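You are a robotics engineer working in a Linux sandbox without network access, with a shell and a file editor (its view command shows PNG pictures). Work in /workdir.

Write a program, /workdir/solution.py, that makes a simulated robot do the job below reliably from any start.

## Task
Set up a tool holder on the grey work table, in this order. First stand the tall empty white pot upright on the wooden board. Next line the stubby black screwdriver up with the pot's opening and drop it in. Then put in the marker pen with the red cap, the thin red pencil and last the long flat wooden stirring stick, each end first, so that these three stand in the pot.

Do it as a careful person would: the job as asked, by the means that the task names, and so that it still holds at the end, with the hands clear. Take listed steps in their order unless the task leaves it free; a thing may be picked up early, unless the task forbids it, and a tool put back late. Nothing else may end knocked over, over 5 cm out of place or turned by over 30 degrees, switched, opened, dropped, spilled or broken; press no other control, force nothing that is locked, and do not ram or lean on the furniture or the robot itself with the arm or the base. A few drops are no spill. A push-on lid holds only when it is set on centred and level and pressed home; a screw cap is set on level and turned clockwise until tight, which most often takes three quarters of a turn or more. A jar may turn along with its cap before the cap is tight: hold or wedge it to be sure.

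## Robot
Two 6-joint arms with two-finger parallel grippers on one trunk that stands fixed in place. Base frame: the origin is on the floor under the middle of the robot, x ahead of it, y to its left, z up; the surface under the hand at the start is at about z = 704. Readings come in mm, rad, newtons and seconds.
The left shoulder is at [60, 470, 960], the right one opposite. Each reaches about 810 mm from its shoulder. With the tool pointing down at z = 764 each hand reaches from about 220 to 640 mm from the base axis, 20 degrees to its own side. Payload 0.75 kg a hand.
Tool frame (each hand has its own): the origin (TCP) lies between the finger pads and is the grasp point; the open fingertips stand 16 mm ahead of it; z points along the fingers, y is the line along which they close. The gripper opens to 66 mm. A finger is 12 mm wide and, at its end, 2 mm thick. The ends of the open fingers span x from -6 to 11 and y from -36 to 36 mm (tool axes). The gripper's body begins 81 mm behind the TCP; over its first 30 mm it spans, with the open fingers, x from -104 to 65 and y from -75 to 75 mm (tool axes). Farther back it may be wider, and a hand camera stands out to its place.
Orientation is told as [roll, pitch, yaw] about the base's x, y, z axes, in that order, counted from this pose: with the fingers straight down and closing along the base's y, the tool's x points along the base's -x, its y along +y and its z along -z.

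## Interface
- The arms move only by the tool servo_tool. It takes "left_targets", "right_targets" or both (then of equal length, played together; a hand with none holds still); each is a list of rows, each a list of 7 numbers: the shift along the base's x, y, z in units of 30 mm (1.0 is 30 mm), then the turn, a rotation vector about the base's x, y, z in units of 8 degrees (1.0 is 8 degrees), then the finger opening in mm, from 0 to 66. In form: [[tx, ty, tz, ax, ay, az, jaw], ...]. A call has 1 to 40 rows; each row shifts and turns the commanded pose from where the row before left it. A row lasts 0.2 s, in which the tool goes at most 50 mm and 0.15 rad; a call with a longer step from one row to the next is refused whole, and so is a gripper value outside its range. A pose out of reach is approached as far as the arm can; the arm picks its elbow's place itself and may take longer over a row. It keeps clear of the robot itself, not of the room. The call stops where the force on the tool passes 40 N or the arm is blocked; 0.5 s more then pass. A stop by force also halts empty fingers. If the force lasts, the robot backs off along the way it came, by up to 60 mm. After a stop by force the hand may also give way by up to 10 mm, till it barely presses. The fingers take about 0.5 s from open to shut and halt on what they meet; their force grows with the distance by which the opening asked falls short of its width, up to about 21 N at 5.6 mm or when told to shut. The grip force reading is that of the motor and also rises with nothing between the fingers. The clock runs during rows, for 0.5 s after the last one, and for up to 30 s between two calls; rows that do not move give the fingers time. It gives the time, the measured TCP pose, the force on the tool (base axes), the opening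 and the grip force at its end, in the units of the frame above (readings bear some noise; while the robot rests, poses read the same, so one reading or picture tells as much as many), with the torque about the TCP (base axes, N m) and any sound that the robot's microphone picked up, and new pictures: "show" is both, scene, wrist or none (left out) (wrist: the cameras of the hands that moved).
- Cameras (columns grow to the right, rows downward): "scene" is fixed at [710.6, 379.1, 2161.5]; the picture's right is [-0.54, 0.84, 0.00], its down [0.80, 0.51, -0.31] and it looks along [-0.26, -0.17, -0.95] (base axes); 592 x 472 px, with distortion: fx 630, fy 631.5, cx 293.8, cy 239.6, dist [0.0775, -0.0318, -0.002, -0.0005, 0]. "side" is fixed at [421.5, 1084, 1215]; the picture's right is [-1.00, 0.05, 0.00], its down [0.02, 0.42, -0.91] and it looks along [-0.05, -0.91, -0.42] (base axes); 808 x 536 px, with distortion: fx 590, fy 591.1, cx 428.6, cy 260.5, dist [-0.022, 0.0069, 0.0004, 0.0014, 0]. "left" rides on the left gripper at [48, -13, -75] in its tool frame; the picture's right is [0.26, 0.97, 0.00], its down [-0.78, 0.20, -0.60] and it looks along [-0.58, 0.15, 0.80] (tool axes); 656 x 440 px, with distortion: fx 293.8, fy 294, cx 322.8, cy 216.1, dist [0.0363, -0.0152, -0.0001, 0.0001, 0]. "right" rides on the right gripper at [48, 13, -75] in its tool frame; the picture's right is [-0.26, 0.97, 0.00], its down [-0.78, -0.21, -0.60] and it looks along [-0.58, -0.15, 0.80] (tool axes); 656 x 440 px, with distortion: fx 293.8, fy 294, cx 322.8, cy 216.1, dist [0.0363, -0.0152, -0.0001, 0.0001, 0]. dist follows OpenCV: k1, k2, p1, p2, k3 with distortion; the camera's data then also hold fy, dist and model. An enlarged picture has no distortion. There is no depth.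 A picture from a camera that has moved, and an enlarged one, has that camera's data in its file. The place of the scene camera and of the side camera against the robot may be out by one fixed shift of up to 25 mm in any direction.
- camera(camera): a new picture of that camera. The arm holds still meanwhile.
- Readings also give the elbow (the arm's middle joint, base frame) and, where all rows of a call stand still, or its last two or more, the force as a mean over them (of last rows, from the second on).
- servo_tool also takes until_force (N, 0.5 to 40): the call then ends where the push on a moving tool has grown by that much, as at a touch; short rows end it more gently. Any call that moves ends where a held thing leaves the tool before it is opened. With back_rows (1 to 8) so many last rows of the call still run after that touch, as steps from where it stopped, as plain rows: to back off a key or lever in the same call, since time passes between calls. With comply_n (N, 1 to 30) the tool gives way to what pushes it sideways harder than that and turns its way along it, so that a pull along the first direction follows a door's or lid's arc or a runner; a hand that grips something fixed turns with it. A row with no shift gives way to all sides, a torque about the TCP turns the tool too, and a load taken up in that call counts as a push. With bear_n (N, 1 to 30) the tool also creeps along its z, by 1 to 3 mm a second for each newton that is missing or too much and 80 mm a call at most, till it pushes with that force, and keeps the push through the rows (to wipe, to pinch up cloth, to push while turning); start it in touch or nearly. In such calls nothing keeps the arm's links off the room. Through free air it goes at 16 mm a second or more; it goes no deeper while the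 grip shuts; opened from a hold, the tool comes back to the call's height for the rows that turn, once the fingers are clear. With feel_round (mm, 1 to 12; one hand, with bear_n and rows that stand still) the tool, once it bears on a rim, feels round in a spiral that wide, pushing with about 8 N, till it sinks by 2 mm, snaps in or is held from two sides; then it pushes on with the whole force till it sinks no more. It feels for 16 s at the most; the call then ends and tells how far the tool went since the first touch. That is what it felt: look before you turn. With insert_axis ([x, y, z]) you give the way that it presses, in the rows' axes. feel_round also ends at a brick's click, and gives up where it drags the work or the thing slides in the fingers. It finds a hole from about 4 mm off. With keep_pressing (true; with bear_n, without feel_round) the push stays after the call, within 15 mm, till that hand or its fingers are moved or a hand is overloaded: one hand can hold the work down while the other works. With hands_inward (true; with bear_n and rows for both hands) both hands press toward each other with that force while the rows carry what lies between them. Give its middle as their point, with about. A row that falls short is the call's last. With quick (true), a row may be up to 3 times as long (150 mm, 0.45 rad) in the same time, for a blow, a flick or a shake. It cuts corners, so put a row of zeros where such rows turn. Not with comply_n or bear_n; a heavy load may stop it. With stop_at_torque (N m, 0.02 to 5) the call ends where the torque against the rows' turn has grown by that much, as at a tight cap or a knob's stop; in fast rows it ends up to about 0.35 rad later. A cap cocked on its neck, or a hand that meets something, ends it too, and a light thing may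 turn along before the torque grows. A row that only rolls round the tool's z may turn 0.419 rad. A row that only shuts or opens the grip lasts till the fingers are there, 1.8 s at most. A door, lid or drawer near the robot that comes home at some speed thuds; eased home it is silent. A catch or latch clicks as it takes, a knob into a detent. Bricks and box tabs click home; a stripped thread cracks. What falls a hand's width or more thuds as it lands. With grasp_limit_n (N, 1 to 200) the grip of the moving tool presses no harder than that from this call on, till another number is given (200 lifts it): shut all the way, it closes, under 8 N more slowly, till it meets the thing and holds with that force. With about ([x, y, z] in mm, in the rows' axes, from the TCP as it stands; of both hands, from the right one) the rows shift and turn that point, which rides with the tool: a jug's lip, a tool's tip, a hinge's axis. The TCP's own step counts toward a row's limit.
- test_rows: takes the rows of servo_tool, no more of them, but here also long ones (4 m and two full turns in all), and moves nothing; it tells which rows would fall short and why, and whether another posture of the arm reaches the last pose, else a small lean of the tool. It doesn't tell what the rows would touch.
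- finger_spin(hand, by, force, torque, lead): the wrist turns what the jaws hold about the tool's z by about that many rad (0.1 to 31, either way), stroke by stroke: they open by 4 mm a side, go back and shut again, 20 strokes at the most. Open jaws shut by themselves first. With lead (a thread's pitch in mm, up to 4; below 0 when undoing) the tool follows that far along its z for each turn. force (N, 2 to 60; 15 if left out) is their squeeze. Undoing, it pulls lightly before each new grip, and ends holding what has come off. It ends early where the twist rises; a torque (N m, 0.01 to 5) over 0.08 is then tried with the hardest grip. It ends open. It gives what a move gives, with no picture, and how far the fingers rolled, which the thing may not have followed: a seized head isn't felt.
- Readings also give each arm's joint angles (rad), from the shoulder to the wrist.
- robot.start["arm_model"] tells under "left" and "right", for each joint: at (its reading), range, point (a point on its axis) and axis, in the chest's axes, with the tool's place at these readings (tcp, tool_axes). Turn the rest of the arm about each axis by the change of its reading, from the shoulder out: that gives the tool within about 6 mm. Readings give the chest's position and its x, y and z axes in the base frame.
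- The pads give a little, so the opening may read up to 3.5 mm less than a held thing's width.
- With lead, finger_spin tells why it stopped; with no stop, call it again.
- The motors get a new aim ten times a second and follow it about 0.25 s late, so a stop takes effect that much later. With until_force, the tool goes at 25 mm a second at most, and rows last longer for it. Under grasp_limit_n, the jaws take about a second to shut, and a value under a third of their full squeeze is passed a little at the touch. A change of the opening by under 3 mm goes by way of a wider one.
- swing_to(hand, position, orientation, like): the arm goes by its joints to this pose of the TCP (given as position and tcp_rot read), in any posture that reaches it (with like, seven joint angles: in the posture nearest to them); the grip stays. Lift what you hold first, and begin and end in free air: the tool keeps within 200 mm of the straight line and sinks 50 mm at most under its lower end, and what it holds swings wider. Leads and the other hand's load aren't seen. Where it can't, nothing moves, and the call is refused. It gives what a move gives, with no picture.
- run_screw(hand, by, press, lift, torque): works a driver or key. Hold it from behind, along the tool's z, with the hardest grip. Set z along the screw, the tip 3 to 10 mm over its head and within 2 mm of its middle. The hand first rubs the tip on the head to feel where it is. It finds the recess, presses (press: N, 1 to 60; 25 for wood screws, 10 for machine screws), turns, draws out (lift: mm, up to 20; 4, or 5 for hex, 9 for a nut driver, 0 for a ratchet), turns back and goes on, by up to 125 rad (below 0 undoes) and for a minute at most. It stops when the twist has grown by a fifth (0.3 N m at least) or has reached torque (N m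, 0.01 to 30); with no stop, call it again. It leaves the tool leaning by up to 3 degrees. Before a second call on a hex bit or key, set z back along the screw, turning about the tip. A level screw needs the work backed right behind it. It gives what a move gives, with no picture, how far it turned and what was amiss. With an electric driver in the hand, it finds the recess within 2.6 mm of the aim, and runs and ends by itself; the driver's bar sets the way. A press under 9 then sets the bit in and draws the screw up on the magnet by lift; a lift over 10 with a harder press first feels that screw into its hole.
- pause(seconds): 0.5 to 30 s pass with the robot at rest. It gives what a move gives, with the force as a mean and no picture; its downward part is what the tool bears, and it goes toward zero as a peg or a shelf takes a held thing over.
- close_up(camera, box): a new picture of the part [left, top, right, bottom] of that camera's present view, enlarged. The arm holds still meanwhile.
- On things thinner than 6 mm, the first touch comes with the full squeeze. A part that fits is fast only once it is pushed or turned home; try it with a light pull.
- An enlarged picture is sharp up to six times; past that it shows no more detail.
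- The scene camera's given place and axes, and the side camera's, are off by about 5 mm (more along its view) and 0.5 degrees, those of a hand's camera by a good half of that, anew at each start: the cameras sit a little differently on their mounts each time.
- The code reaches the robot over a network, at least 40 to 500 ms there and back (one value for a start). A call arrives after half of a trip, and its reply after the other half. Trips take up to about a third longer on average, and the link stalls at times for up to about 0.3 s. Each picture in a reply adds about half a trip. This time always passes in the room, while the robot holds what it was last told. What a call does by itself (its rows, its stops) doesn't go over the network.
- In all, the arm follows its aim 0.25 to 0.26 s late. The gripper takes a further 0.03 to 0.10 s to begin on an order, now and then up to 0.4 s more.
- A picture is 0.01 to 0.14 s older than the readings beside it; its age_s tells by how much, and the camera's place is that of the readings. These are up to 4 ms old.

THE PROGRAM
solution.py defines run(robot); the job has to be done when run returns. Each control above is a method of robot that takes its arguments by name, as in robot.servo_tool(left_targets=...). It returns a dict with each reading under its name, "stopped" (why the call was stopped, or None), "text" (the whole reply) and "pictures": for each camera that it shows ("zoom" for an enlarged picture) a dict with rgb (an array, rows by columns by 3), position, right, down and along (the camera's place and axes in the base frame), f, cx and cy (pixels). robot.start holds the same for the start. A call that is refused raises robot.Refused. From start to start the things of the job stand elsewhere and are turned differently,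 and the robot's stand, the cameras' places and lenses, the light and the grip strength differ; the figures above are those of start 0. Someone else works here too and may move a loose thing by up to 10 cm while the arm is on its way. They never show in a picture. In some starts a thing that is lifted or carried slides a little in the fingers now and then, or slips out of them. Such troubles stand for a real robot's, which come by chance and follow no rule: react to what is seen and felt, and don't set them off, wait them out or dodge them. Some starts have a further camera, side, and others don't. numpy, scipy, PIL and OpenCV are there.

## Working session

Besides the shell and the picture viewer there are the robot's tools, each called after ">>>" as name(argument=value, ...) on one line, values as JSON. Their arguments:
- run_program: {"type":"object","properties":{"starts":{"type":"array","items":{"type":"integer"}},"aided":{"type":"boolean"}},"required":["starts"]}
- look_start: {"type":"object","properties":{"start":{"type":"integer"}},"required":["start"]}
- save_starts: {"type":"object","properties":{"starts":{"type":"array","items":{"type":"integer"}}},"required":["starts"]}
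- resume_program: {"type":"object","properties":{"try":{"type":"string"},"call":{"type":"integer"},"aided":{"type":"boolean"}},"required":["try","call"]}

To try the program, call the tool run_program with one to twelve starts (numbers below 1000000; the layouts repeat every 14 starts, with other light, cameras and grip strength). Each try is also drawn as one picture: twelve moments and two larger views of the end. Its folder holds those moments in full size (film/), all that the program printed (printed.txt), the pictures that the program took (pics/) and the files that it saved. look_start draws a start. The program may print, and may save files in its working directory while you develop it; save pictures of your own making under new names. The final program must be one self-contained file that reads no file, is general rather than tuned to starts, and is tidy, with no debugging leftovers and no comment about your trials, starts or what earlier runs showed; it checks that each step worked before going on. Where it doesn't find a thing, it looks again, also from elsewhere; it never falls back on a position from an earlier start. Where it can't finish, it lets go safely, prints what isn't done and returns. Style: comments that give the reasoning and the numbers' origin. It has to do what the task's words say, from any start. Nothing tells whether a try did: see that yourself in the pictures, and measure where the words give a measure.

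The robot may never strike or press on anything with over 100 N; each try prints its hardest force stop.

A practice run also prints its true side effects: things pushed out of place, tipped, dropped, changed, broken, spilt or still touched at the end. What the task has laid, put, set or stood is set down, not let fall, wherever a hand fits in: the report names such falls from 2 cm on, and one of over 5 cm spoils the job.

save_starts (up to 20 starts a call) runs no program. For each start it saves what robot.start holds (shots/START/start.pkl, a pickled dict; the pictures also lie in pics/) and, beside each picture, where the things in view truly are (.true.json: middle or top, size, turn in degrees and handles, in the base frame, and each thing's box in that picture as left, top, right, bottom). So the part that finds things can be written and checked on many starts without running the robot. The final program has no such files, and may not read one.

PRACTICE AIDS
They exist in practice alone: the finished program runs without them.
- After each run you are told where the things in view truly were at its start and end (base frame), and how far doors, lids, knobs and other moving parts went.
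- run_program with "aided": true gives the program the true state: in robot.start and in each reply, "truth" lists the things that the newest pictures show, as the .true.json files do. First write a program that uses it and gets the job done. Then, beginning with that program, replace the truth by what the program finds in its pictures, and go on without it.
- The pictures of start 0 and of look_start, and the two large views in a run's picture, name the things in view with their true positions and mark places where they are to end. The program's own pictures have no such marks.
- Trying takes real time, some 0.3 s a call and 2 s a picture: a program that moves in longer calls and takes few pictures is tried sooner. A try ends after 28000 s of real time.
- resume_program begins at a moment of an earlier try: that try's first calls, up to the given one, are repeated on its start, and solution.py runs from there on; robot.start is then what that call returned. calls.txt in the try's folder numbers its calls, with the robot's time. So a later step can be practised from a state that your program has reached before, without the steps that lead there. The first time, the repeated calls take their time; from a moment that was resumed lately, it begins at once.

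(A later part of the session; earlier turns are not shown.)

```bash
cd /workdir; ls; wc -l src/*; cat src/1_base.py src/2_arm.py
```

```text
bak
dev
pics
runs
shots
solution.py
src
start0
  238 src/1_base.py
  224 src/2_arm.py
  254 src/3_vision.py
  349 src/4_plan.py
  410 src/5_job.py
 1475 total
"""Set up a tool holder: pot on the board, then screwdriver, marker, pencil and stick into it.

Both arms first calibrate their joints and cameras on the board. Every step then runs as
survey, plan, look closely, act, check, and is repeated from the survey if a check fails.

A long thing is pinched near one end with the fingers slanted towards the other end, so that
the fingers still point downward when it hangs upright. Its foot can then be set on the pot's
floor and its top leant on the wall before it is let go.

Units are mm and rad. Poses are 4x4 matrices in the base frame; most functions take stacks.
"""
from contextlib import suppress
from copy import copy
from dataclasses import dataclass, replace
from functools import partial
from itertools import product

import cv2
import numpy as np
from scipy.ndimage import map_coordinates
from scipy.optimize import least_squares
from scipy.spatial.transform import Rotation

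DEG = np.pi / 180
UP = np.array([0.0, 0.0, 1.0])

# The table's height is the task's; the other sizes were measured in enlarged pictures.
TABLE = 704.0
BOARD = np.array([220.0, 180.0, 12.0])
POT_HEIGHT, POT_FLOOR = 130.0, 4.0
POT_RIM_RADIUS, POT_FLOOR_RADIUS, POT_WALL = 66.7, 52.5, 2.5    # radii to the wall's middle
PLATFORM_FRONT, PLATFORM_TOP = 175.0, 833.0                     # the plate the arms stand on
WORK_AREA = np.array([[210.0, -760.0], [760.0, 760.0]])         # from that plate to full reach
MAP_CELL = 5.0


class Setback(Exception):
    """A step did not go as planned; it is tried again from a fresh survey."""


# ---------------------------------------------------------------------------------- geometry

def unit(v):
    return v / np.maximum(np.linalg.norm(v, axis=-1, keepdims=True), 1e-9)


def turn(rotvec):
    rotvec = np.asarray(rotvec, float)
    return Rotation.from_rotvec(rotvec.reshape(-1, 3)).as_matrix().reshape(rotvec.shape + (3,))


def about_y(angle):
    return turn(np.multiply.outer(angle, [0.0, 1.0, 0.0]))


def about_z(angle):
    return turn(np.multiply.outer(angle, UP))


def heading(azimuth, tilt=np.pi / 2):
    """Unit vector at this azimuth, tilted from straight up (level by default)."""
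    parts = np.sin(tilt) * np.cos(azimuth), np.sin(tilt) * np.sin(azimuth), np.cos(tilt)
    return np.stack(np.broadcast_arrays(*parts), -1)


def pose(rotation=np.eye(3), position=np.zeros(3)):
    out = np.zeros(np.broadcast_shapes(rotation.shape[:-2], np.shape(position)[:-1]) + (4, 4))
    out[..., :3, :3], out[..., :3, 3], out[..., 3, 3] = rotation, position, 1.0
    return out


def shifted(poses, shift):
    return pose(position=shift) @ poses


def transform(poses, points):
    return points @ np.swapaxes(poses[..., :3, :3], -1, -2) + poses[..., None, :3, 3]


def rotvec_between(first, second):
    change = second[..., :3, :3] @ np.swapaxes(first[..., :3, :3], -1, -2)
    return Rotation.from_matrix(change).as_rotvec()


def grid(*values):
    """All combinations of the values, one per row."""
    return np.stack(np.meshgrid(*values, indexing="ij"), -1).reshape(-1, len(values)).astype(float)


def circle(count):
    return np.arange(count) * 2 * np.pi / count


def ramp(value, low, high):
    return np.clip((value - low) / (high - low), 0.0, 1.0)


def shortfall(value, wanted):
    return np.maximum(wanted - value, 0.0)


def tightness(gap, least, ample):
    """Cost of a gap: 0 if it is ample, 1 at the least that will do, inf below that."""
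    return np.where(gap >= least, ramp(gap, ample, least) ** 2, np.inf)


def within(centre, radius):
    return lambda points: np.linalg.norm(points[..., :2] - centre[:2], axis=-1) < radius


def outline(half_length, half_width, count):
    """Points round a rectangle, `count` to a side."""
    t = np.linspace(-1, 1, count)
    return np.vstack([grid(t, [-1, 1]), grid([-1, 1], t)]) * [half_length, half_width]


# ------------------------------------------------------------------------------------ things

@dataclass(eq=False)
class Shape:
    """How a thing looks and how it is handled. Its own x axis runs along its length."""
    name: str
    length: float
    width: float
    height: float
    key: tuple              # (colour, x): a spot that has this colour, to start a search from
    marks: list             # (colour, weight, points x y): present if weight > 0, else absent
    standing_marks: tuple = ()  # the same for a steep view, in which its ends hide more
    profile: tuple = ()     # (from x, to x, radius): the round sections that stand in for it
    grip: float = 0.0       # how far behind its middle the fingertips go
    grip_height: float = 0.0    # and how far above the table they stay
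    slants: tuple = ()      # fingers' angles from the vertical in degrees, the best first

    def spheres(self, spacing=6.0):
        """Centres (own frame) and radii of spheres that cover the thing."""
        rows = [(x, 0, 0, r) for a, b, r in self.profile
                for x in np.linspace(a, b, int((b - a) / spacing) + 2)]
        return np.array(rows)[:, :3], np.array(rows)[:, 3]


BOARD_SHAPE = Shape(
    "board", *BOARD, key=("wood", 0),
    marks=[("wood", 1.0, np.vstack([outline(103, 83, 8), outline(50, 40, 2)])),
           ("wood", -1.0, outline(118, 98, 8))])

# Handle from x = -47 to 6, bright shaft to 32, black tip to 47. Held where the handle is fattest.
SCREWDRIVER = Shape(
    "screwdriver", 95, 36, 33, key=("dark", -22),
    marks=[("dark", 0.85, np.vstack([grid(np.linspace(-40, -18, 4), [-13, 0, 13]),
                                     grid([-44, -9, 2], [-8, 0, 8])])),
           ("dark", 0.15, grid([36, 40, 44], [0])),
           ("dark", -0.9, np.vstack([grid([-42, -30, -18], [-23, 23]), grid([-53], [-10, 0, 10]),
                                     grid([-4], [-19, 19]), grid([12, 26, 40], [-9, 9])]))],
    profile=((-32, -24, 17), (-18, -6, 14), (6, 44, 3)), grip=22, grip_height=5,
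    slants=(35, 25, 44, 14, 0))

# Red plug up to x = -60, white barrel to 18, then the red cap. It is hardly longer than the pot
# is deep, so it needs the grip nearest to its end and the most slant.
MARKER = Shape(
    "marker", 135, 20, 18, key=("red", 44),
    marks=[("red", 0.65, grid(np.linspace(23, 65, 7), [-6, 0, 6])),
           ("red", 0.35, grid([-65.5, -62.5], [-5, 0, 5])),
           ("red", -0.6, grid(np.linspace(-56, 15, 8), [-6, 6])),
           ("red", -0.6, np.vstack([grid([-64, 25, 44, 63], [-14, 14]),
                                    grid([-72, 72], [-5, 0, 5])]))],
    standing_marks=[("red", 0.6, grid(np.linspace(23, 65, 7), [-6, 0, 6])),
                    ("red", 0.25, grid([-66], [-4, 0, 4])),
                    ("white", 0.15, grid(np.linspace(-45, -5, 5), [-5, 5])),
                    ("red", -0.6, grid(np.linspace(-35, -5, 5), [-6, 6])),
                    ("red", -0.6, grid([-64, 25, 44, 63], [-14, 14]))],
    profile=((-59, 59, 9),), grip=51, slants=(38, 31, 45, 24, 16, 5))

# Eraser up to x = -77, bright ferrule to -64, red barrel to 71, then the wooden point.
PENCIL = Shape(
    "pencil", 172, 8, 8, key=("red", 3),
    marks=[("red", 0.9, grid(np.linspace(-61, 68, 16), [-2.2, 2.2])),
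           ("red", 0.1, grid([-85, -82, -79], [0])),
           ("red", -0.3, grid([-91, -73, -70, -67, 74, 78, 84, 90], [0])),
           ("red", -1.0, grid(np.linspace(-61, 68, 10), [-9, 9]))],
    profile=((-82, 82, 4),), grip=54, slants=(30, 22, 38, 45, 13, 4))

# Held well in from its end: that keeps its weight's lever short and the hand above the pencil.
STICK = Shape(
    "stick", 240, 22, 8, key=("pale", 0),
    marks=[("pale", 0.8, grid(np.linspace(-105, 105, 12), [-6, 0, 6])),
           ("pale", 0.2, grid([-117, -113, 113, 117], [-6, 0, 6])),
           ("pale", -1.0, grid(np.linspace(-110, 110, 10), [-16, 16])),
           ("pale", -0.3, grid([-128, -124, 124, 128], [-6, 0, 6]))],
    standing_marks=[("pale", 1.0, grid(np.linspace(-110, 60, 12), [-2, 2])),     # maybe edge on
                    ("pale", -0.8, grid(np.linspace(-110, 60, 12), [-15, 15]))],
    profile=((-112, 112, 9),), grip=65, slants=(22, 30, 13, 38, 4))

TOOLS = (SCREWDRIVER, MARKER, PENCIL, STICK)        # in the order that the task gives


def along(middle, direction):
    """Pose of a long thing: x along it, y level."""
    side = unit(np.cross(UP, direction) + [0, 1e-6, 0])
    return pose(np.stack([direction, side, np.cross(direction, side)], -1), middle)


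def inside_board(board, points):
    """How far within the board's edge the points lie, seen from above."""
    local = (points[..., :2] - board[:2, 3]) @ board[:2, :2]
    return np.min(BOARD[:2] / 2 - np.abs(local), axis=-1)


def support_height(board, points):
    if board is None:
        return np.full(points.shape[:-1], TABLE)
    return TABLE + BOARD[2] * (inside_board(board, points) > 0)


def wall_radius(height):
    """Radius of the pot's wall at this height over its foot."""
    return np.interp(height, [POT_FLOOR, POT_HEIGHT], [POT_FLOOR_RADIUS, POT_RIM_RADIUS])


def lean_angle(shape, foot, azimuth):
    """Tilt at which a thing with its foot there (from the pot's axis) meets the wall or rim."""
    radius = shape.height / 2 if shape is not SCREWDRIVER else shape.width / 2
    low, high = np.zeros(len(foot)), np.full(len(foot), 75 * DEG)
    for _ in range(10):
        tilt = (low + high) / 2
        reach = np.minimum(shape.length - radius / 2, (POT_HEIGHT - POT_FLOOR) / np.cos(tilt))
        top = reach[:, None] * heading(azimuth, tilt)
        room = wall_radius(POT_FLOOR + top[:, 2]) - POT_WALL / 2 - radius
        touches = np.linalg.norm(foot + top[:, :2], axis=1) > room
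        low, high = np.where(touches, low, tilt), np.where(touches, tilt, high)
    return low


def standing(shape, pot, foot, azimuth, tilt, end):
    """Pose of a thing that stands on its +x (end = 1) or -x (end = -1) end in the pot."""
    axis = heading(azimuth, tilt)
    lift = POT_FLOOR + np.sin(tilt) * (shape.height / 2 if shape is not SCREWDRIVER else 2.0)
    return along(pot + np.c_[foot, lift] + axis * shape.length / 2, -end * axis)


# -------------------------------------------------------------------------------------- arms

FINGERTIP = np.array([-6.0, 0.0, 16.0])     # the corner that is lowest when the fingers slant
OPEN = 66.0


def block(near, far):
    """Corners of a block between two rectangles, each given as (z, x from, x to, y from, y to)."""
    return np.array([[x, y, z] for z, x0, x1, y0, y1 in (near, far)
                     for x in (x0, x1) for y in (y0, y1)], float)


def surface_points(corners, spacing):
    """Points on the faces of a block, about `spacing` apart."""
    corners = corners.reshape(2, 2, 2, 3)
    counts = [int(np.linalg.norm(np.diff(corners, axis=k), axis=-1).max() / spacing) + 2
              for k in range(3)]
    t = grid(*[np.linspace(0, 1, n) for n in counts])
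    t = t[((t == 0) | (t == 1)).any(axis=1)]
    w = np.stack([1 - t, t], -1)
    return np.einsum("ni,nj,nk,ijkd->nd", w[:, 0], w[:, 1], w[:, 2], corners)


def finger_blocks(jaw):
    """The wedge-shaped fingers in the tool frame, as enlarged side pictures show them."""
    blocks = []
    for side in (-1, 1):
        stations = [(z, -half, half, side * (jaw / 2), side * (jaw / 2 + thick))
                    for z, half, thick in ((16, 6, 2), (-18, 19, 19), (-52, 31, 25), (-81, 22, 25))]
        blocks += [block(a, b) for a, b in zip(stations, stations[1:])]
    return blocks


class Arm:
    """Kinematics and motion of one arm. Joint vectors hold true angles: reading plus offset."""

    def __init__(self, robot, side):
        self.robot, self.side, self.reading, self.jaw = robot, side, robot.start, OPEN
        model = robot.start["arm_model"][side]
        joints = np.array(model["point"]) + robot.start["chest position"]
        self.shoulder, upper, fore = joints[1], joints[3] - joints[1], joints[5] - joints[3]
        hand = np.subtract(model["tcp"], model["point"][5])
        self.lengths = np.linalg.norm([upper, fore, hand], axis=1)
        self.sign = model["axis"][0][2]             # the roll joints of the two arms are mirrored
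        outward = np.cross(model["axis"][1], UP)
        self.crank = np.arctan2(upper @ outward, upper[2]) - model["at"][1]

        # The margin covers the offsets and the sag. With a nearly straight elbow (third joint)
        # the arm cannot follow tool rows and its force reading runs wild.
        self.limits = np.delete(model["range"], 2, axis=0) + [0.15, -0.15]
        self.limits[2, 0] = 0.68

        self.offsets, self.camera_error = np.zeros(6), np.eye(4)
        read_tool = self.tool_pose(self.joints)
        self.camera_mount = np.linalg.inv(read_tool) @ camera_pose(robot.start["pictures"][side])
        y = self.camera_mount[1, 3]
        self.body = [block((-81, -33, 33, -75, 75), (-111, -33, 33, -75, 75)),      # finger rail
                     block((-89, -90, -60, -24, 24), (-140, -104, -30, -24, 24)),   # bracket
                     block((-67, 46, 58, y - 10, y + 10), (-92, 33, 74, y - 10, y + 10)),  # camera
                     block((-111, -32, 32, -32, 32), (-225, -40, 40, -40, 40))]     # wrist

    @property
    def joints(self):
        return np.delete(self.reading[self.side + "_joint angles"], 2) + self.offsets

    @property
    def tool(self):
        return self.tool_pose(self.joints)

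    @property
    def opening(self):
        return self.reading[self.side + "_gripper_width"]

    @property
    def holding(self):
        return self.jaw == 0 and self.opening > 1.0

    @property
    def push(self):
        """Downward push at the TCP in N, as the joint that lifts the upper arm feels it.

        The force reading, which acts at the wrist, swings by 20 N with the friction of all the
        joints. This one joint's share is steady to half a newton while the tool sinks freely.
        """
        _, wrist, tool = self.skeleton(self.joints)
        axis = np.cross(wrist - self.shoulder, UP)
        torque = np.cross(wrist - self.shoulder, self.reading[self.side + "_ft_force"])
        return axis @ torque / (axis @ np.cross(tool[:3, 3] - self.shoulder, UP))

    def skeleton(self, q):
        """Elbow, wrist and tool pose."""
        plane = about_z(self.sign * q[..., 0])
        elbow = self.shoulder + self.lengths[0] * (plane @ about_y(q[..., 1] + self.crank))[..., 2]
        fore = plane @ about_y(q[..., 1] + q[..., 2])
        wrist = elbow + self.lengths[1] * fore[..., 2]
        axes = (fore @ about_z(self.sign * q[..., 3]) @ about_y(q[..., 4])
                @ about_z(self.sign * q[..., 5]))
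        return elbow, wrist, pose(axes, wrist + self.lengths[2] * axes[..., 2])

    def tool_pose(self, q):
        return self.skeleton(q)[2]

    def solve(self, tool, bend=1):
        """Joints for a tool pose, elbow up; a pose too far off comes out with a straight elbow.

        The wrist has two ways to any pose: bent forward (bend = 1) or backward (-1).
        """
        upper, fore, hand = self.lengths
        w = tool[..., :3, 3] - hand * tool[..., :3, 2] - self.shoulder
        span = np.clip(np.linalg.norm(w, axis=-1), 50, upper + fore - 0.1)
        azimuth = np.arctan2(w[..., 1], w[..., 0])
        lift = (np.arctan2(np.hypot(w[..., 0], w[..., 1]), w[..., 2])
                - np.arccos((upper**2 + span**2 - fore**2) / (2 * upper * span)))
        fold = np.arccos((span**2 - upper**2 - fore**2) / (2 * upper * fore))
        m = np.swapaxes(about_z(azimuth) @ about_y(lift + fold), -1, -2) @ tool[..., :3, :3]
        return np.stack([self.sign * azimuth, lift - self.crank, fold + self.crank,
                         self.sign * np.arctan2(bend * m[..., 1, 2], bend * m[..., 0, 2]),
                         bend * np.arccos(np.clip(m[..., 2, 2], -1, 1)),
                         self.sign * np.arctan2(bend * m[..., 2, 1], -bend * m[..., 2, 0])], -1)

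    def strain(self, tools, bend=1):
        """Cost of passing through these poses (first axis): 0 if easy, inf if out of reach.

        Near a straight wrist its two rolls swing widely for small moves, and the robot refuses
        to swing a load through there. A forearm that is rolled far makes for long swings.
        """
        q = self.solve(tools, bend)
        margin = np.minimum(q - self.limits[:, 0], self.limits[:, 1] - q).min(axis=(0, -1))
        costs = (tightness(margin, 0, 0.2) + 1.5 * tightness(np.abs(q[..., 4]).min(axis=0), 0.25, 0.5)
                 + 0.1 * q[0, ..., 3] ** 2)
        return np.where(np.ptp(q, axis=0).max(axis=-1) < 1.5, costs, np.inf)

    def hand_points(self, jaw, spacing):
        return np.vstack([surface_points(b, spacing) for b in finger_blocks(jaw) + self.body[:3]]
                         + [surface_points(self.body[3], 2 * spacing)])

    def solids(self):
        """Convex parts of the whole arm as it stands, to blank it out in pictures."""
        elbow, wrist, tool = self.skeleton(self.joints)
        cube = 50 * grid([-1, 1], [-1, 1], [-1, 1])
        return ([transform(tool, b) for b in finger_blocks(self.opening) + self.body]
                + [np.vstack([a + cube, elbow + cube]) for a in (self.shoulder, wrist)])

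    def fingers(self):
        """The parts that show in the hand's own camera: the front two thirds of each finger."""
        return [transform(self.tool, b) for b in finger_blocks(self.opening) if b[:, 2].min() > -60]

    def true_camera(self, read_camera, read_joints):
        correction = (self.tool_pose(read_joints + self.offsets)
                      @ np.linalg.inv(self.tool_pose(read_joints)))
        return correction @ read_camera @ self.camera_error

    def swing(self, goal):
        """Go straight through joint space, in legs so short that the robot needs no detour."""
        change = np.abs(goal - self.joints)
        count = int(max(change[:3].max() / 0.5, change[3:5].max(), change[5] / 1.6)) + 1
        for q in np.linspace(self.joints, goal, count + 1)[1:]:
            read = self.tool_pose(q - self.offsets)
            angles = Rotation.from_matrix(read[:3, :3] @ about_y(np.pi)).as_euler("xyz")
            try:
                self.take(self.robot.swing_to(
                    hand=self.side, position=read[:3, 3].tolist(), orientation=angles.tolist(),
                    like=np.insert(q - self.offsets, 2, 0.0).tolist()))
            except self.robot.Refused:
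                # The robot swings only in free air. Unless the wrist has to pass through
                # straight, short lines can follow the same way.
                if q[4] * self.joints[4] < 0:
                    raise
                for tool in self.tool_pose(np.linspace(self.joints, q, 5)[1:]):
                    self.line(tool, 25)

    def take(self, reading):
        self.reading = reading
        if reading["stopped"]:
            raise Setback(reading["stopped"])

    def line(self, goal, step=12.0):
        """Move straight to a pose, `step` mm a row.

        Only the difference from the measured pose is sent. Whatever lead the command has over
        the soft joints is thus kept, and need not be known.
        """
        shift, spin = goal[:3, 3] - self.tool[:3, 3], rotvec_between(self.tool, goal)
        count = min(int(max(np.linalg.norm(shift), 300 * np.linalg.norm(spin)) / step) + 1, 40)
        row = np.r_[shift / 30 / count, spin / (8 * DEG) / count, self.jaw].tolist()
        self.take(self.robot.servo_tool(**{self.side + "_targets": [row] * count}))

    def settle(self, goal, tolerance=2.5, step=12.0):
        """Move straight to a pose, then make up for what joint friction has held back."""
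        for _ in range(3):
            self.line(goal, step)
            miss = np.linalg.norm(goal[:3, 3] - self.tool[:3, 3])
            if max(miss, 120 * np.linalg.norm(rotvec_between(self.tool, goal))) < tolerance:
                break

    def lower(self, goal, beyond=0.0):
        """Sink to a pose, or up to `beyond` past it, till it touches; returns the height left.

        A touch is a step that falls short while the push is 2.5 N over that of the free steps.
        Before any free step the limit is 14 N, twice the usual friction. The joints give 1 mm
        for 1.5 N, so the last steps of 3 mm press with 5 N at the most.
        """
        free = []
        for _ in range(40):
            left = self.tool[2, 3] - goal[2, 3]
            if left + beyond < 1.0:
                break
            step = min(left + beyond, np.clip(left / 2.5, 3, 10))
            self.line(shifted(goal, (left - step) * UP), 5.0)
            if self.tool[2, 3] - goal[2, 3] < left - 0.65 * step:
                free.append(self.push)
            elif self.push > (np.median(free) + 2.5 if free else 14.0):
                # Ease off, or the fingers drag as they shut and the arm springs as they open.
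                self.line(shifted(self.tool, self.push / 1.5 * UP))
                break
        return self.tool[2, 3] - goal[2, 3]

    def set_jaw(self, jaw, rows=1):
        """Open or shut at rest, gradually if over several rows."""
        widths = np.r_[np.linspace(min(self.opening, OPEN), jaw, rows + 1)[1:], jaw].clip(0, OPEN)
        self.jaw = jaw
        self.reading = self.robot.servo_tool(
            **{self.side + "_targets": [[0.0] * 6 + [float(w)] for w in widths]})
```

```bash
cd /workdir; cat src/4_plan.py
```

```text
# ---------------------------------------------------------------------------------- planning

PARKED = np.array([-0.3, -0.5, 1.9, 0.0, 1.6, 0.0])     # folded up, out of the scene camera's way
CARRY_HEIGHT = 55.0         # of the pot's foot: clears anything that lies on the table
PINCH_DEPTH = 28.0          # of the fingertips below the rim
HOVER = 48.0                # of the fingertips for the last look, well over the joints' sag
JAW_PLAY = 13.0             # beside a thing as the fingers come down over it
RELEASE_PLAY = 6.0          # beside a thing as they let it go within the pot
BACK_OFF = 35.0             # takes the fingertips past the thing that they have let go
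SIGHT = unit(np.array([-0.4, 0.0, 1.0]))        # a sight line that passes clear of the fingers


def slanted(azimuth, slant):
    """Tool axes with the fingers slanted from straight down towards the camera's side."""
    return about_z(azimuth + np.pi) @ about_y(np.pi + slant)


def backed_off(tools):
    return tools @ pose(position=-BACK_OFF * UP)


def cheapest(costs, count):
    order = np.argsort(costs)[:count]
    return order[np.isfinite(costs[order])]


class Room:
    """Where everything was last seen, and the space that this leaves."""

    def __init__(self, arms):
        self.shoulders = [arm.shoulder for arm in arms]
        self.board = None           # pose of its middle
        self.pot = None             # middle of its foot
        self.things = {}            # shape: pose of its middle
        self.top = self.clutter = np.zeros((1, 1))      # maps of the work area, from map_table

    def map_table(self, view):
        """Note where the table top is, and where it shows something that is no part of the job."""
        bare, seen = view.plan_view(view.colours["table"], TABLE, WORK_AREA, MAP_CELL)
        bare = cv2.morphologyEx((bare > 0.5).astype(np.uint8), cv2.MORPH_OPEN, np.ones((5, 5)))
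        self.top = cv2.fillConvexPoly(np.zeros_like(bare), cv2.convexHull(cv2.findNonZero(bare)), 1)
        cells = grid(*map(np.arange, bare.shape), [0]) * MAP_CELL + [*WORK_AREA[0], TABLE]
        # In a slanting view the pot and its shadow cover the table far beyond its foot.
        known = ((self.from_things(cells) < 30) | (inside_board(self.board, cells) > -30)
                 | within(self.pot, 160)(cells)).reshape(bare.shape)
        odd = ((self.top > bare) & (seen > 0) & ~known).astype(np.float32)
        self.clutter = cv2.morphologyEx(odd, cv2.MORPH_OPEN, np.ones((4, 4)))

    @staticmethod
    def look_up(chart, points):
        cells = np.moveaxis((points[..., :2] - WORK_AREA[0]) / MAP_CELL, -1, 0)
        return map_coordinates(chart, cells, order=0)

    def on_open_table(self, points):
        return (self.look_up(self.top, points) > 0) & ~within(self.pot, POT_RIM_RADIUS)(points)

    def from_things(self, points, without=None):
        gaps = np.full(points.shape[:-1], 1e3)
        for shape, place in self.things.items():
            if shape is not without:
                offset = points - place[:3, 3]
                x = offset @ place[:3, 0]
                square = np.abs(np.einsum("...i,...i", offset, offset) - x**2)
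                for start, end, radius in shape.profile:
                    gaps = np.minimum(gaps, np.sqrt(square + (x - x.clip(start, end))**2) - radius)
        return gaps

    def from_pot(self, points):
        if self.pot is None:
            return np.full(points.shape[:-1], 1e3)
        x, y, z = np.moveaxis(points - self.pot, -1, 0)
        return np.hypot(np.hypot(x, y) - wall_radius(z), shortfall(POT_HEIGHT, z)) - POT_WALL / 2

    def from_robot(self, points):
        x, y, z = np.moveaxis(points, -1, 0)
        plate = np.hypot(shortfall(PLATFORM_FRONT, x), shortfall(PLATFORM_TOP, z))
        return np.minimum.reduce([plate] + [np.hypot(x - s[0], y - s[1]) - 100
                                            for s in self.shoulders])

    def clearance(self, points, without=None):
        """Least distance of each set of points from all but the table and the board."""
        return np.minimum.reduce([self.from_things(points, without), self.from_pot(points),
                                  self.from_robot(points)]).min(axis=-1)

    def headroom(self, points):
        """Height over whatever lies flat, with unknown things taken as 120 mm tall."""
        unknown = TABLE + 120 * self.look_up(self.clutter, points)
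        return points[..., 2] - np.maximum(support_height(self.board, points), unknown)

    def crowding(self, points):
        """Cost of reaching in among unknown things; never infinite, as they may be mere stains."""
        return shortfall(self.headroom(points), -3).mean(axis=-1)

    def in_pot(self, shape):
        return (shape in self.things and
                np.linalg.norm(self.things[shape][:2, 3] - self.pot[:2]) < POT_RIM_RADIUS)

    def move_pot(self, pot):
        """Note a new place of the pot; what is in it goes along."""
        for shape in [s for s in self.things if self.pot is not None and self.in_pot(s)]:
            self.things[shape] = shifted(self.things[shape], pot - self.pot)
        self.pot = pot


def plan_route(arm, room, goal, load):
    """Joint waypoints to a goal: the direct way if clear, else with the arm raised at its ends.

    The margin of 40 mm covers the 22 mm that the soft joints sag and the corners that the lagging
    arm cuts. Next to an end that is tighter than that, the gap only has to grow.
    """
    points = np.vstack([arm.hand_points(arm.jaw, 25), load])
    rise, routes = np.array([0.0, -1.0, 0, 0, 0, 0]), []
    for first, last in sorted(product((0, 0.1, 0.2, 0.35, 0.55), repeat=2), key=sum):
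        corners = np.array([arm.joints, arm.joints + first * rise, goal + last * rise, goal])
        corners[1:3, 1] = corners[1:3, 1].clip(min=PARKED[1])
        path = np.vstack([np.linspace(a, b, count) for a, b, count
                          in zip(corners, corners[1:], (10, 50, 10))])
        swept = transform(arm.tool_pose(path), points)
        gaps = np.minimum(room.clearance(swept), room.headroom(swept).min(axis=1))
        way = np.linalg.norm(np.diff(swept, axis=0), axis=-1).mean(axis=1)
        way = np.r_[0, np.cumsum(way)]
        wanted = np.minimum(gaps[0] + 0.3 * way, gaps[-1] + 0.3 * (way[-1] - way)).clip(max=44) - 4
        routes.append(((gaps - wanted).min(), corners))
        if routes[-1][0] >= 0:
            break
    spare, waypoints = max(routes, key=lambda route: route[0])
    if spare < -15:
        raise Setback("no clear way for the arm")
    return waypoints


def viewpoints(arm, room, target, distance, gap):
    """Tool poses from which the hand's camera sees the target, with their costs."""
    axes = slanted(*grid(circle(24), np.arange(-28, 53, 10) * DEG).T)
    tools = pose(axes, target - axes @ (distance * SIGHT + arm.camera_mount[:3, 3]))
    points = transform(tools, arm.hand_points(OPEN, 25))
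    free = np.minimum(room.clearance(points), room.headroom(points).min(axis=1))
    return tools, arm.strain(tools[None]) + tightness(free, gap, gap + 20)


def plan_look(arms, room, target, distance):
    """Arm and tool pose for a look at the target from above."""
    options = []
    for arm, farther in product(arms, (0, 50, 100)):
        tools, costs = viewpoints(arm, room, target, distance + farther, 30)
        oblique = np.arccos(np.clip(-tools[:, 2, :3] @ SIGHT, -1, 1))
        detour = np.abs(arm.solve(tools) - arm.joints)
        costs = costs + (oblique / 0.35) ** 2 + 0.3 * detour.max(axis=1) + farther / 100
        options.append((costs.min(), arm, tools[costs.argmin()]))
    cost, arm, tool = min(options, key=lambda option: option[0])
    if np.isinf(cost):
        raise Setback("no viewpoint within reach")
    return arm, tool


def plan_calibration(arm, room, count=6):
    """Views of the board whose postures differ most, since that tells the joints' errors apart."""
    tools, costs = viewpoints(arm, room, room.board[:3, 3], 320, 45)
    lowest = transform(tools, arm.hand_points(OPEN, 25))[..., 2].min(axis=1)
    postures = arm.solve(tools[(costs < 0.8) & (lowest > TABLE + POT_HEIGHT + 50)])
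    if len(postures) < count:
        raise Setback("the board is out of reach")
    weights = np.array([3, 3, 2, 2, 2, 1])      # evens out the joints' ranges over these views
    chosen = [postures[np.abs(postures[:, 3:] - arm.joints[3:]).max(axis=1).argmin()]]
    while len(chosen) < count:
        apart = np.linalg.norm((postures[:, None] - chosen) * weights, axis=-1).min(axis=1)
        chosen.append(postures[apart.argmax()])
    return sorted(chosen, key=lambda q: q[5])


def plan_pot(arms, room):
    """Arm and tool poses (from the pot's foot) at both ends of the move, and where it ends.

    The pot is too wide for the jaws, so they pinch its wall. Leaning the fingers within the
    wall's plane, or stopping short of the board's middle, adds reach where that is needed.
    """
    taper = np.arctan2(POT_RIM_RADIUS - POT_FLOOR_RADIUS, POT_HEIGHT - POT_FLOOR)
    where, flip, lean, spin, short = grid(circle(24), [-1, 1], np.arange(-30, 31, 15) * DEG,
                                          np.arange(-90, 91, 30) * DEG, [0, 12, 24]).T
    axes = about_y(np.pi + taper) @ about_z(flip * np.pi / 2) @ about_y(lean)
    height = POT_HEIGHT - PINCH_DEPTH
    grips = pose(axes, [wall_radius(height), 0, height] - FINGERTIP[2] * axes[..., 2])
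    first, last = pose(about_z(where)) @ grips, pose(about_z(where + spin)) @ grips
    options = []
    for arm in arms:
        middle = room.board[:3, 3] + BOARD[2] / 2 * UP
        targets = middle + short[:, None] * unit((arm.shoulder - middle) * [1, 1, 0])
        path = np.array([shifted(tools, place + rise * UP) for rise in (0, CARRY_HEIGHT + 25)
                         for tools, place in ((first, room.pot), (last, targets))])
        costs = arm.strain(path) + 2 * lean**2 + 0.1 * spin**2 + short / 30
        for i in cheapest(costs, 150):
            points = transform(path[:2, i], arm.hand_points(OPEN, 25))
            options.append((costs[i] + room.crowding(points).sum()
                            + tightness(room.from_robot(points).min(), 15, 50)
                            + tightness(room.from_things(points).min(), 0, 20),
                            arm, first[i], last[i], targets[i]))
    if not options or np.isinf(min(option[0] for option in options)):
        raise Setback("no arm reaches both the pot and the board")
    return min(options, key=lambda option: option[0])[1:]


def stances(shape):
    """Poses in which a thing may be let go, +x end first, in a pot at the origin; with costs."""
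    if shape is SCREWDRIVER:
        # In the opening, with its handle over the middle and as low as the hand allows. Tilted
        # by 20 degrees it lands with its tip near the wall and has room to lie down.
        heights, axis = np.arange(100, 171, 10), heading(0.0, 20 * DEG)
        middles = heights[:, None] * UP - shape.grip * axis
        return along(middles, np.tile(-axis, (len(heights), 1))), (heights - 100) / 40
    # With its foot on the floor and its top just short of the wall. Leaning by about 17 degrees
    # and squarely to the wall, it does not slide off. It has to be let go past the tilt at which
    # it would still stand on its end, or it may rock back and topple across the pot.
    x, y, gap = grid(np.arange(-12, 37, 6), [-12, 0, 12], [3, 6, 10, 16]).T
    foot, azimuth = np.c_[x, y], np.zeros(len(x))
    lean = lean_angle(shape, foot, azimuth)
    tilt = lean - gap / POT_HEIGHT
    costs = (((lean - 17 * DEG) / (14 * DEG)) ** 2 + gap / 30 + np.abs(y) / 60
             + 2 * ramp(tilt - shape.width / shape.length, 3 * DEG, -4 * DEG) ** 2)
    return standing(shape, np.zeros(3), foot, azimuth, tilt, 1), costs


def places_in_pot(shape, room):
    """The stances, the turns round the pot's axis, and the cost of each pair of these."""
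    poses, costs = stances(shape)
    turns = pose(about_z(circle(24)), room.pot)
    if shape is SCREWDRIVER:
        # With its thin tip pointing away from the robot it leaves room for the marker's foot on
        # the far side, which is where a hand from the near side can stand the marker.
        return poses, turns, costs[:, None] + 1.5 * ramp(turns[:, 0, 0], 0.75, -0.3)
    centres, radii = shape.spheres()
    points = transform(turns @ poses[:, None], centres)
    way_down = [room.from_things(points + rise * UP, shape) - radii for rise in range(0, 150, 10)]
    return poses, turns, costs[:, None] + 3 * tightness(np.min(way_down, axis=(0, -1)), -6, 16)


@dataclass
class Grip:
    """A way to hold a long thing."""
    arm: Arm
    shape: Shape
    end: int                # +1 or -1: the end that goes in first
    tool: np.ndarray        # the tool's pose in the thing's frame
    bend: int               # of the wrist, which cannot change while the thing is held
    cost: float

    @property
    def load(self):
        """Points along the held thing, in the tool frame."""
        return transform(np.linalg.inv(self.tool), self.shape.spheres()[0])

    def approach(self, place):
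        """Tool poses over the lying thing: at the pinch, just above it, and for the last look."""
        rises = 0, self.shape.height / 2 + 15, self.shape.height / 2 + HOVER
        return np.array([shifted(place @ self.tool, rise * UP) for rise in rises])

    def picking_cost(self, room, place):
        path = self.approach(place)
        points = transform(path, self.arm.hand_points(self.shape.width + 2 * JAW_PLAY, 11))
        return (self.cost + self.arm.strain(path, self.bend) + room.crowding(points[0])
                + 3 * tightness(room.clearance(points, self.shape).min(), -1, 16))

    def over_rim(self, room, release):
        """The pose straight above the release pose at which the thing's foot clears the rim."""
        foot = transform(release @ np.linalg.inv(self.tool),
                         np.array([[self.end * self.shape.length / 2, 0, 0]]))[..., 0, 2]
        return shifted(release, np.multiply.outer(room.pot[2] + POT_HEIGHT + 35 - foot, UP))


def all_grips(arms, shape):
    """Flipped, the camera looks along the table rather than down on it, which is second best.
    Leaning the hand sideways adds reach but lifts one fingertip, which is the last resort."""
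    grips, ends = [], (1,) if shape is SCREWDRIVER else (1, -1)
    for arm, end, (rank, slant), flipped, lean in product(arms, ends, enumerate(shape.slants),
                                                          (0, 1), (0, -1, 1)):
        axes = slanted(np.pi * (end < 0), slant * DEG)
        tip = np.array([-end * shape.grip, 0, shape.grip_height - shape.height / 2])
        tool = (pose(turn([lean * 15 * DEG, 0, 0])) @ pose(axes, tip - axes @ FINGERTIP)
                @ pose(about_z(np.pi * flipped)))
        cost = 0.2 * rank + 0.5 * flipped + 1.5 * abs(lean)
        grips += [Grip(arm, shape, end, tool, bend, cost) for bend in (1, -1)]
    return grips


def plan_release(room, grip, fall, poses, turns, costs):
    """Cheapest tool pose that puts the held thing `fall` above one of the places, with its cost."""
    hand = grip.arm.hand_points(grip.shape.width + 2 * RELEASE_PLAY, 11)
    leeway = 9 * (hand[:, 2] > -10)         # the fingertips go as near the wall as what they hold
    rolls = turn(np.multiply.outer(circle(24), [1.0, 0, 0])) @ about_z(np.pi * (grip.end < 0))
    useful = cheapest(costs.min(axis=1), 45)
    tools = shifted(poses[useful, None] @ pose(rolls) @ grip.tool, fall * UP)
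    # The pot is round, so the hand's gap to it is the same for all turns.
    gaps = (room.from_pot(transform(tools, hand) + room.pot) + leeway).min(axis=-1)
    stance, roll = np.nonzero(gaps >= 5)
    if not len(stance):
        return np.inf, None
    tools = (turns @ tools[stance, roll, None]).reshape(-1, 4, 4)
    costs = (costs[useful[stance]] + 3 * tightness(gaps[stance, roll, None], 5, 15)).ravel()
    path = np.array([tools, backed_off(tools), grip.over_rim(room, tools)])
    costs = costs + grip.arm.strain(path, grip.bend)
    best = np.inf, None
    for i in cheapest(costs, 400):
        if costs[i] < best[0]:
            points = transform(np.array([*path[:2, i], shifted(tools[i], 25 * UP)]), hand)
            gap = min(room.from_things(points, grip.shape).min(), room.from_robot(points).min(),
                      room.from_pot(points).min() + 12)
            best = min(best, (costs[i] + 3 * tightness(gap, 4, 15), tools[i]), key=lambda b: b[0])
    return best


def plan_grip(arms, room, shape):
    """The grip that is best for picking a thing up and letting it go: cost, grip, release pose."""
    options, places = [], places_in_pot(shape, room)
    for grip in all_grips(arms, shape):
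        cost = grip.picking_cost(room, room.things[shape])
        # Only where the hand does not fit in is a thing let go above the floor.
        options += [(cost + 1.5 * (fall / 10) ** 1.5, grip, fall) for fall in (0, 10, 30)]
    best = np.inf, None, None
    for cost, grip, fall in sorted(options, key=lambda option: option[0]):
        if cost + places[2].min() + 0.3 < best[0]:
            more, release = plan_release(room, grip, fall, *places)
            if cost + more < best[0]:
                best = cost + more, grip, release
    return best


def plan_regrip(arms, room, shape):
    """Where to lay an awkward thing so as to grip it better: cost, the grip till there, place."""
    here, grips = room.things[shape], all_grips(arms, shape)
    x, y, azimuth = grid(*[np.arange(-160, 161, 32) + at for at in here[:2, 3]], circle(18)).T
    spots = lying(shape, None)(np.c_[x, y, azimuth])
    patch = transform(spots, grid(np.linspace(-1, 1, 9) * (shape.length / 2 + 20), [-40, 0, 40], [0]))
    spots = spots[(room.on_open_table(patch) & (room.headroom(patch) > 0)
                   & (inside_board(room.board, patch) < 0)).all(axis=1)
                  & (room.clearance(patch, shape) > 15)]
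    places = places_in_pot(shape, room)
    reach = np.array([grip.arm.strain(grip.approach(spots), grip.bend) for grip in grips]).T
    first = reach + [grip.picking_cost(room, here) - grip.cost for grip in grips]
    second = reach + [grip.cost + plan_release(room, grip, 0, *places)[0] if grip.cost < 1 else np.inf
                      for grip in grips]
    costs = (first.min(axis=1) + second.min(axis=1)
             + np.linalg.norm(spots[:, :3, 3] - here[:3, 3], axis=1) / 200
             + 0.3 * (1 - spots[:, :3, 0] @ here[:3, 0]))
    best = np.inf, None, None
    for i in cheapest(costs, 40):
        pair = first[i].argmin(), second[i].argmin()
        cramped = sum(grips[k].picking_cost(room, spots[i]) - grips[k].cost - reach[i, k] for k in pair)
        best = min(best, (costs[i] + cramped, grips[pair[0]], spots[i]), key=lambda b: b[0])
    return best
```

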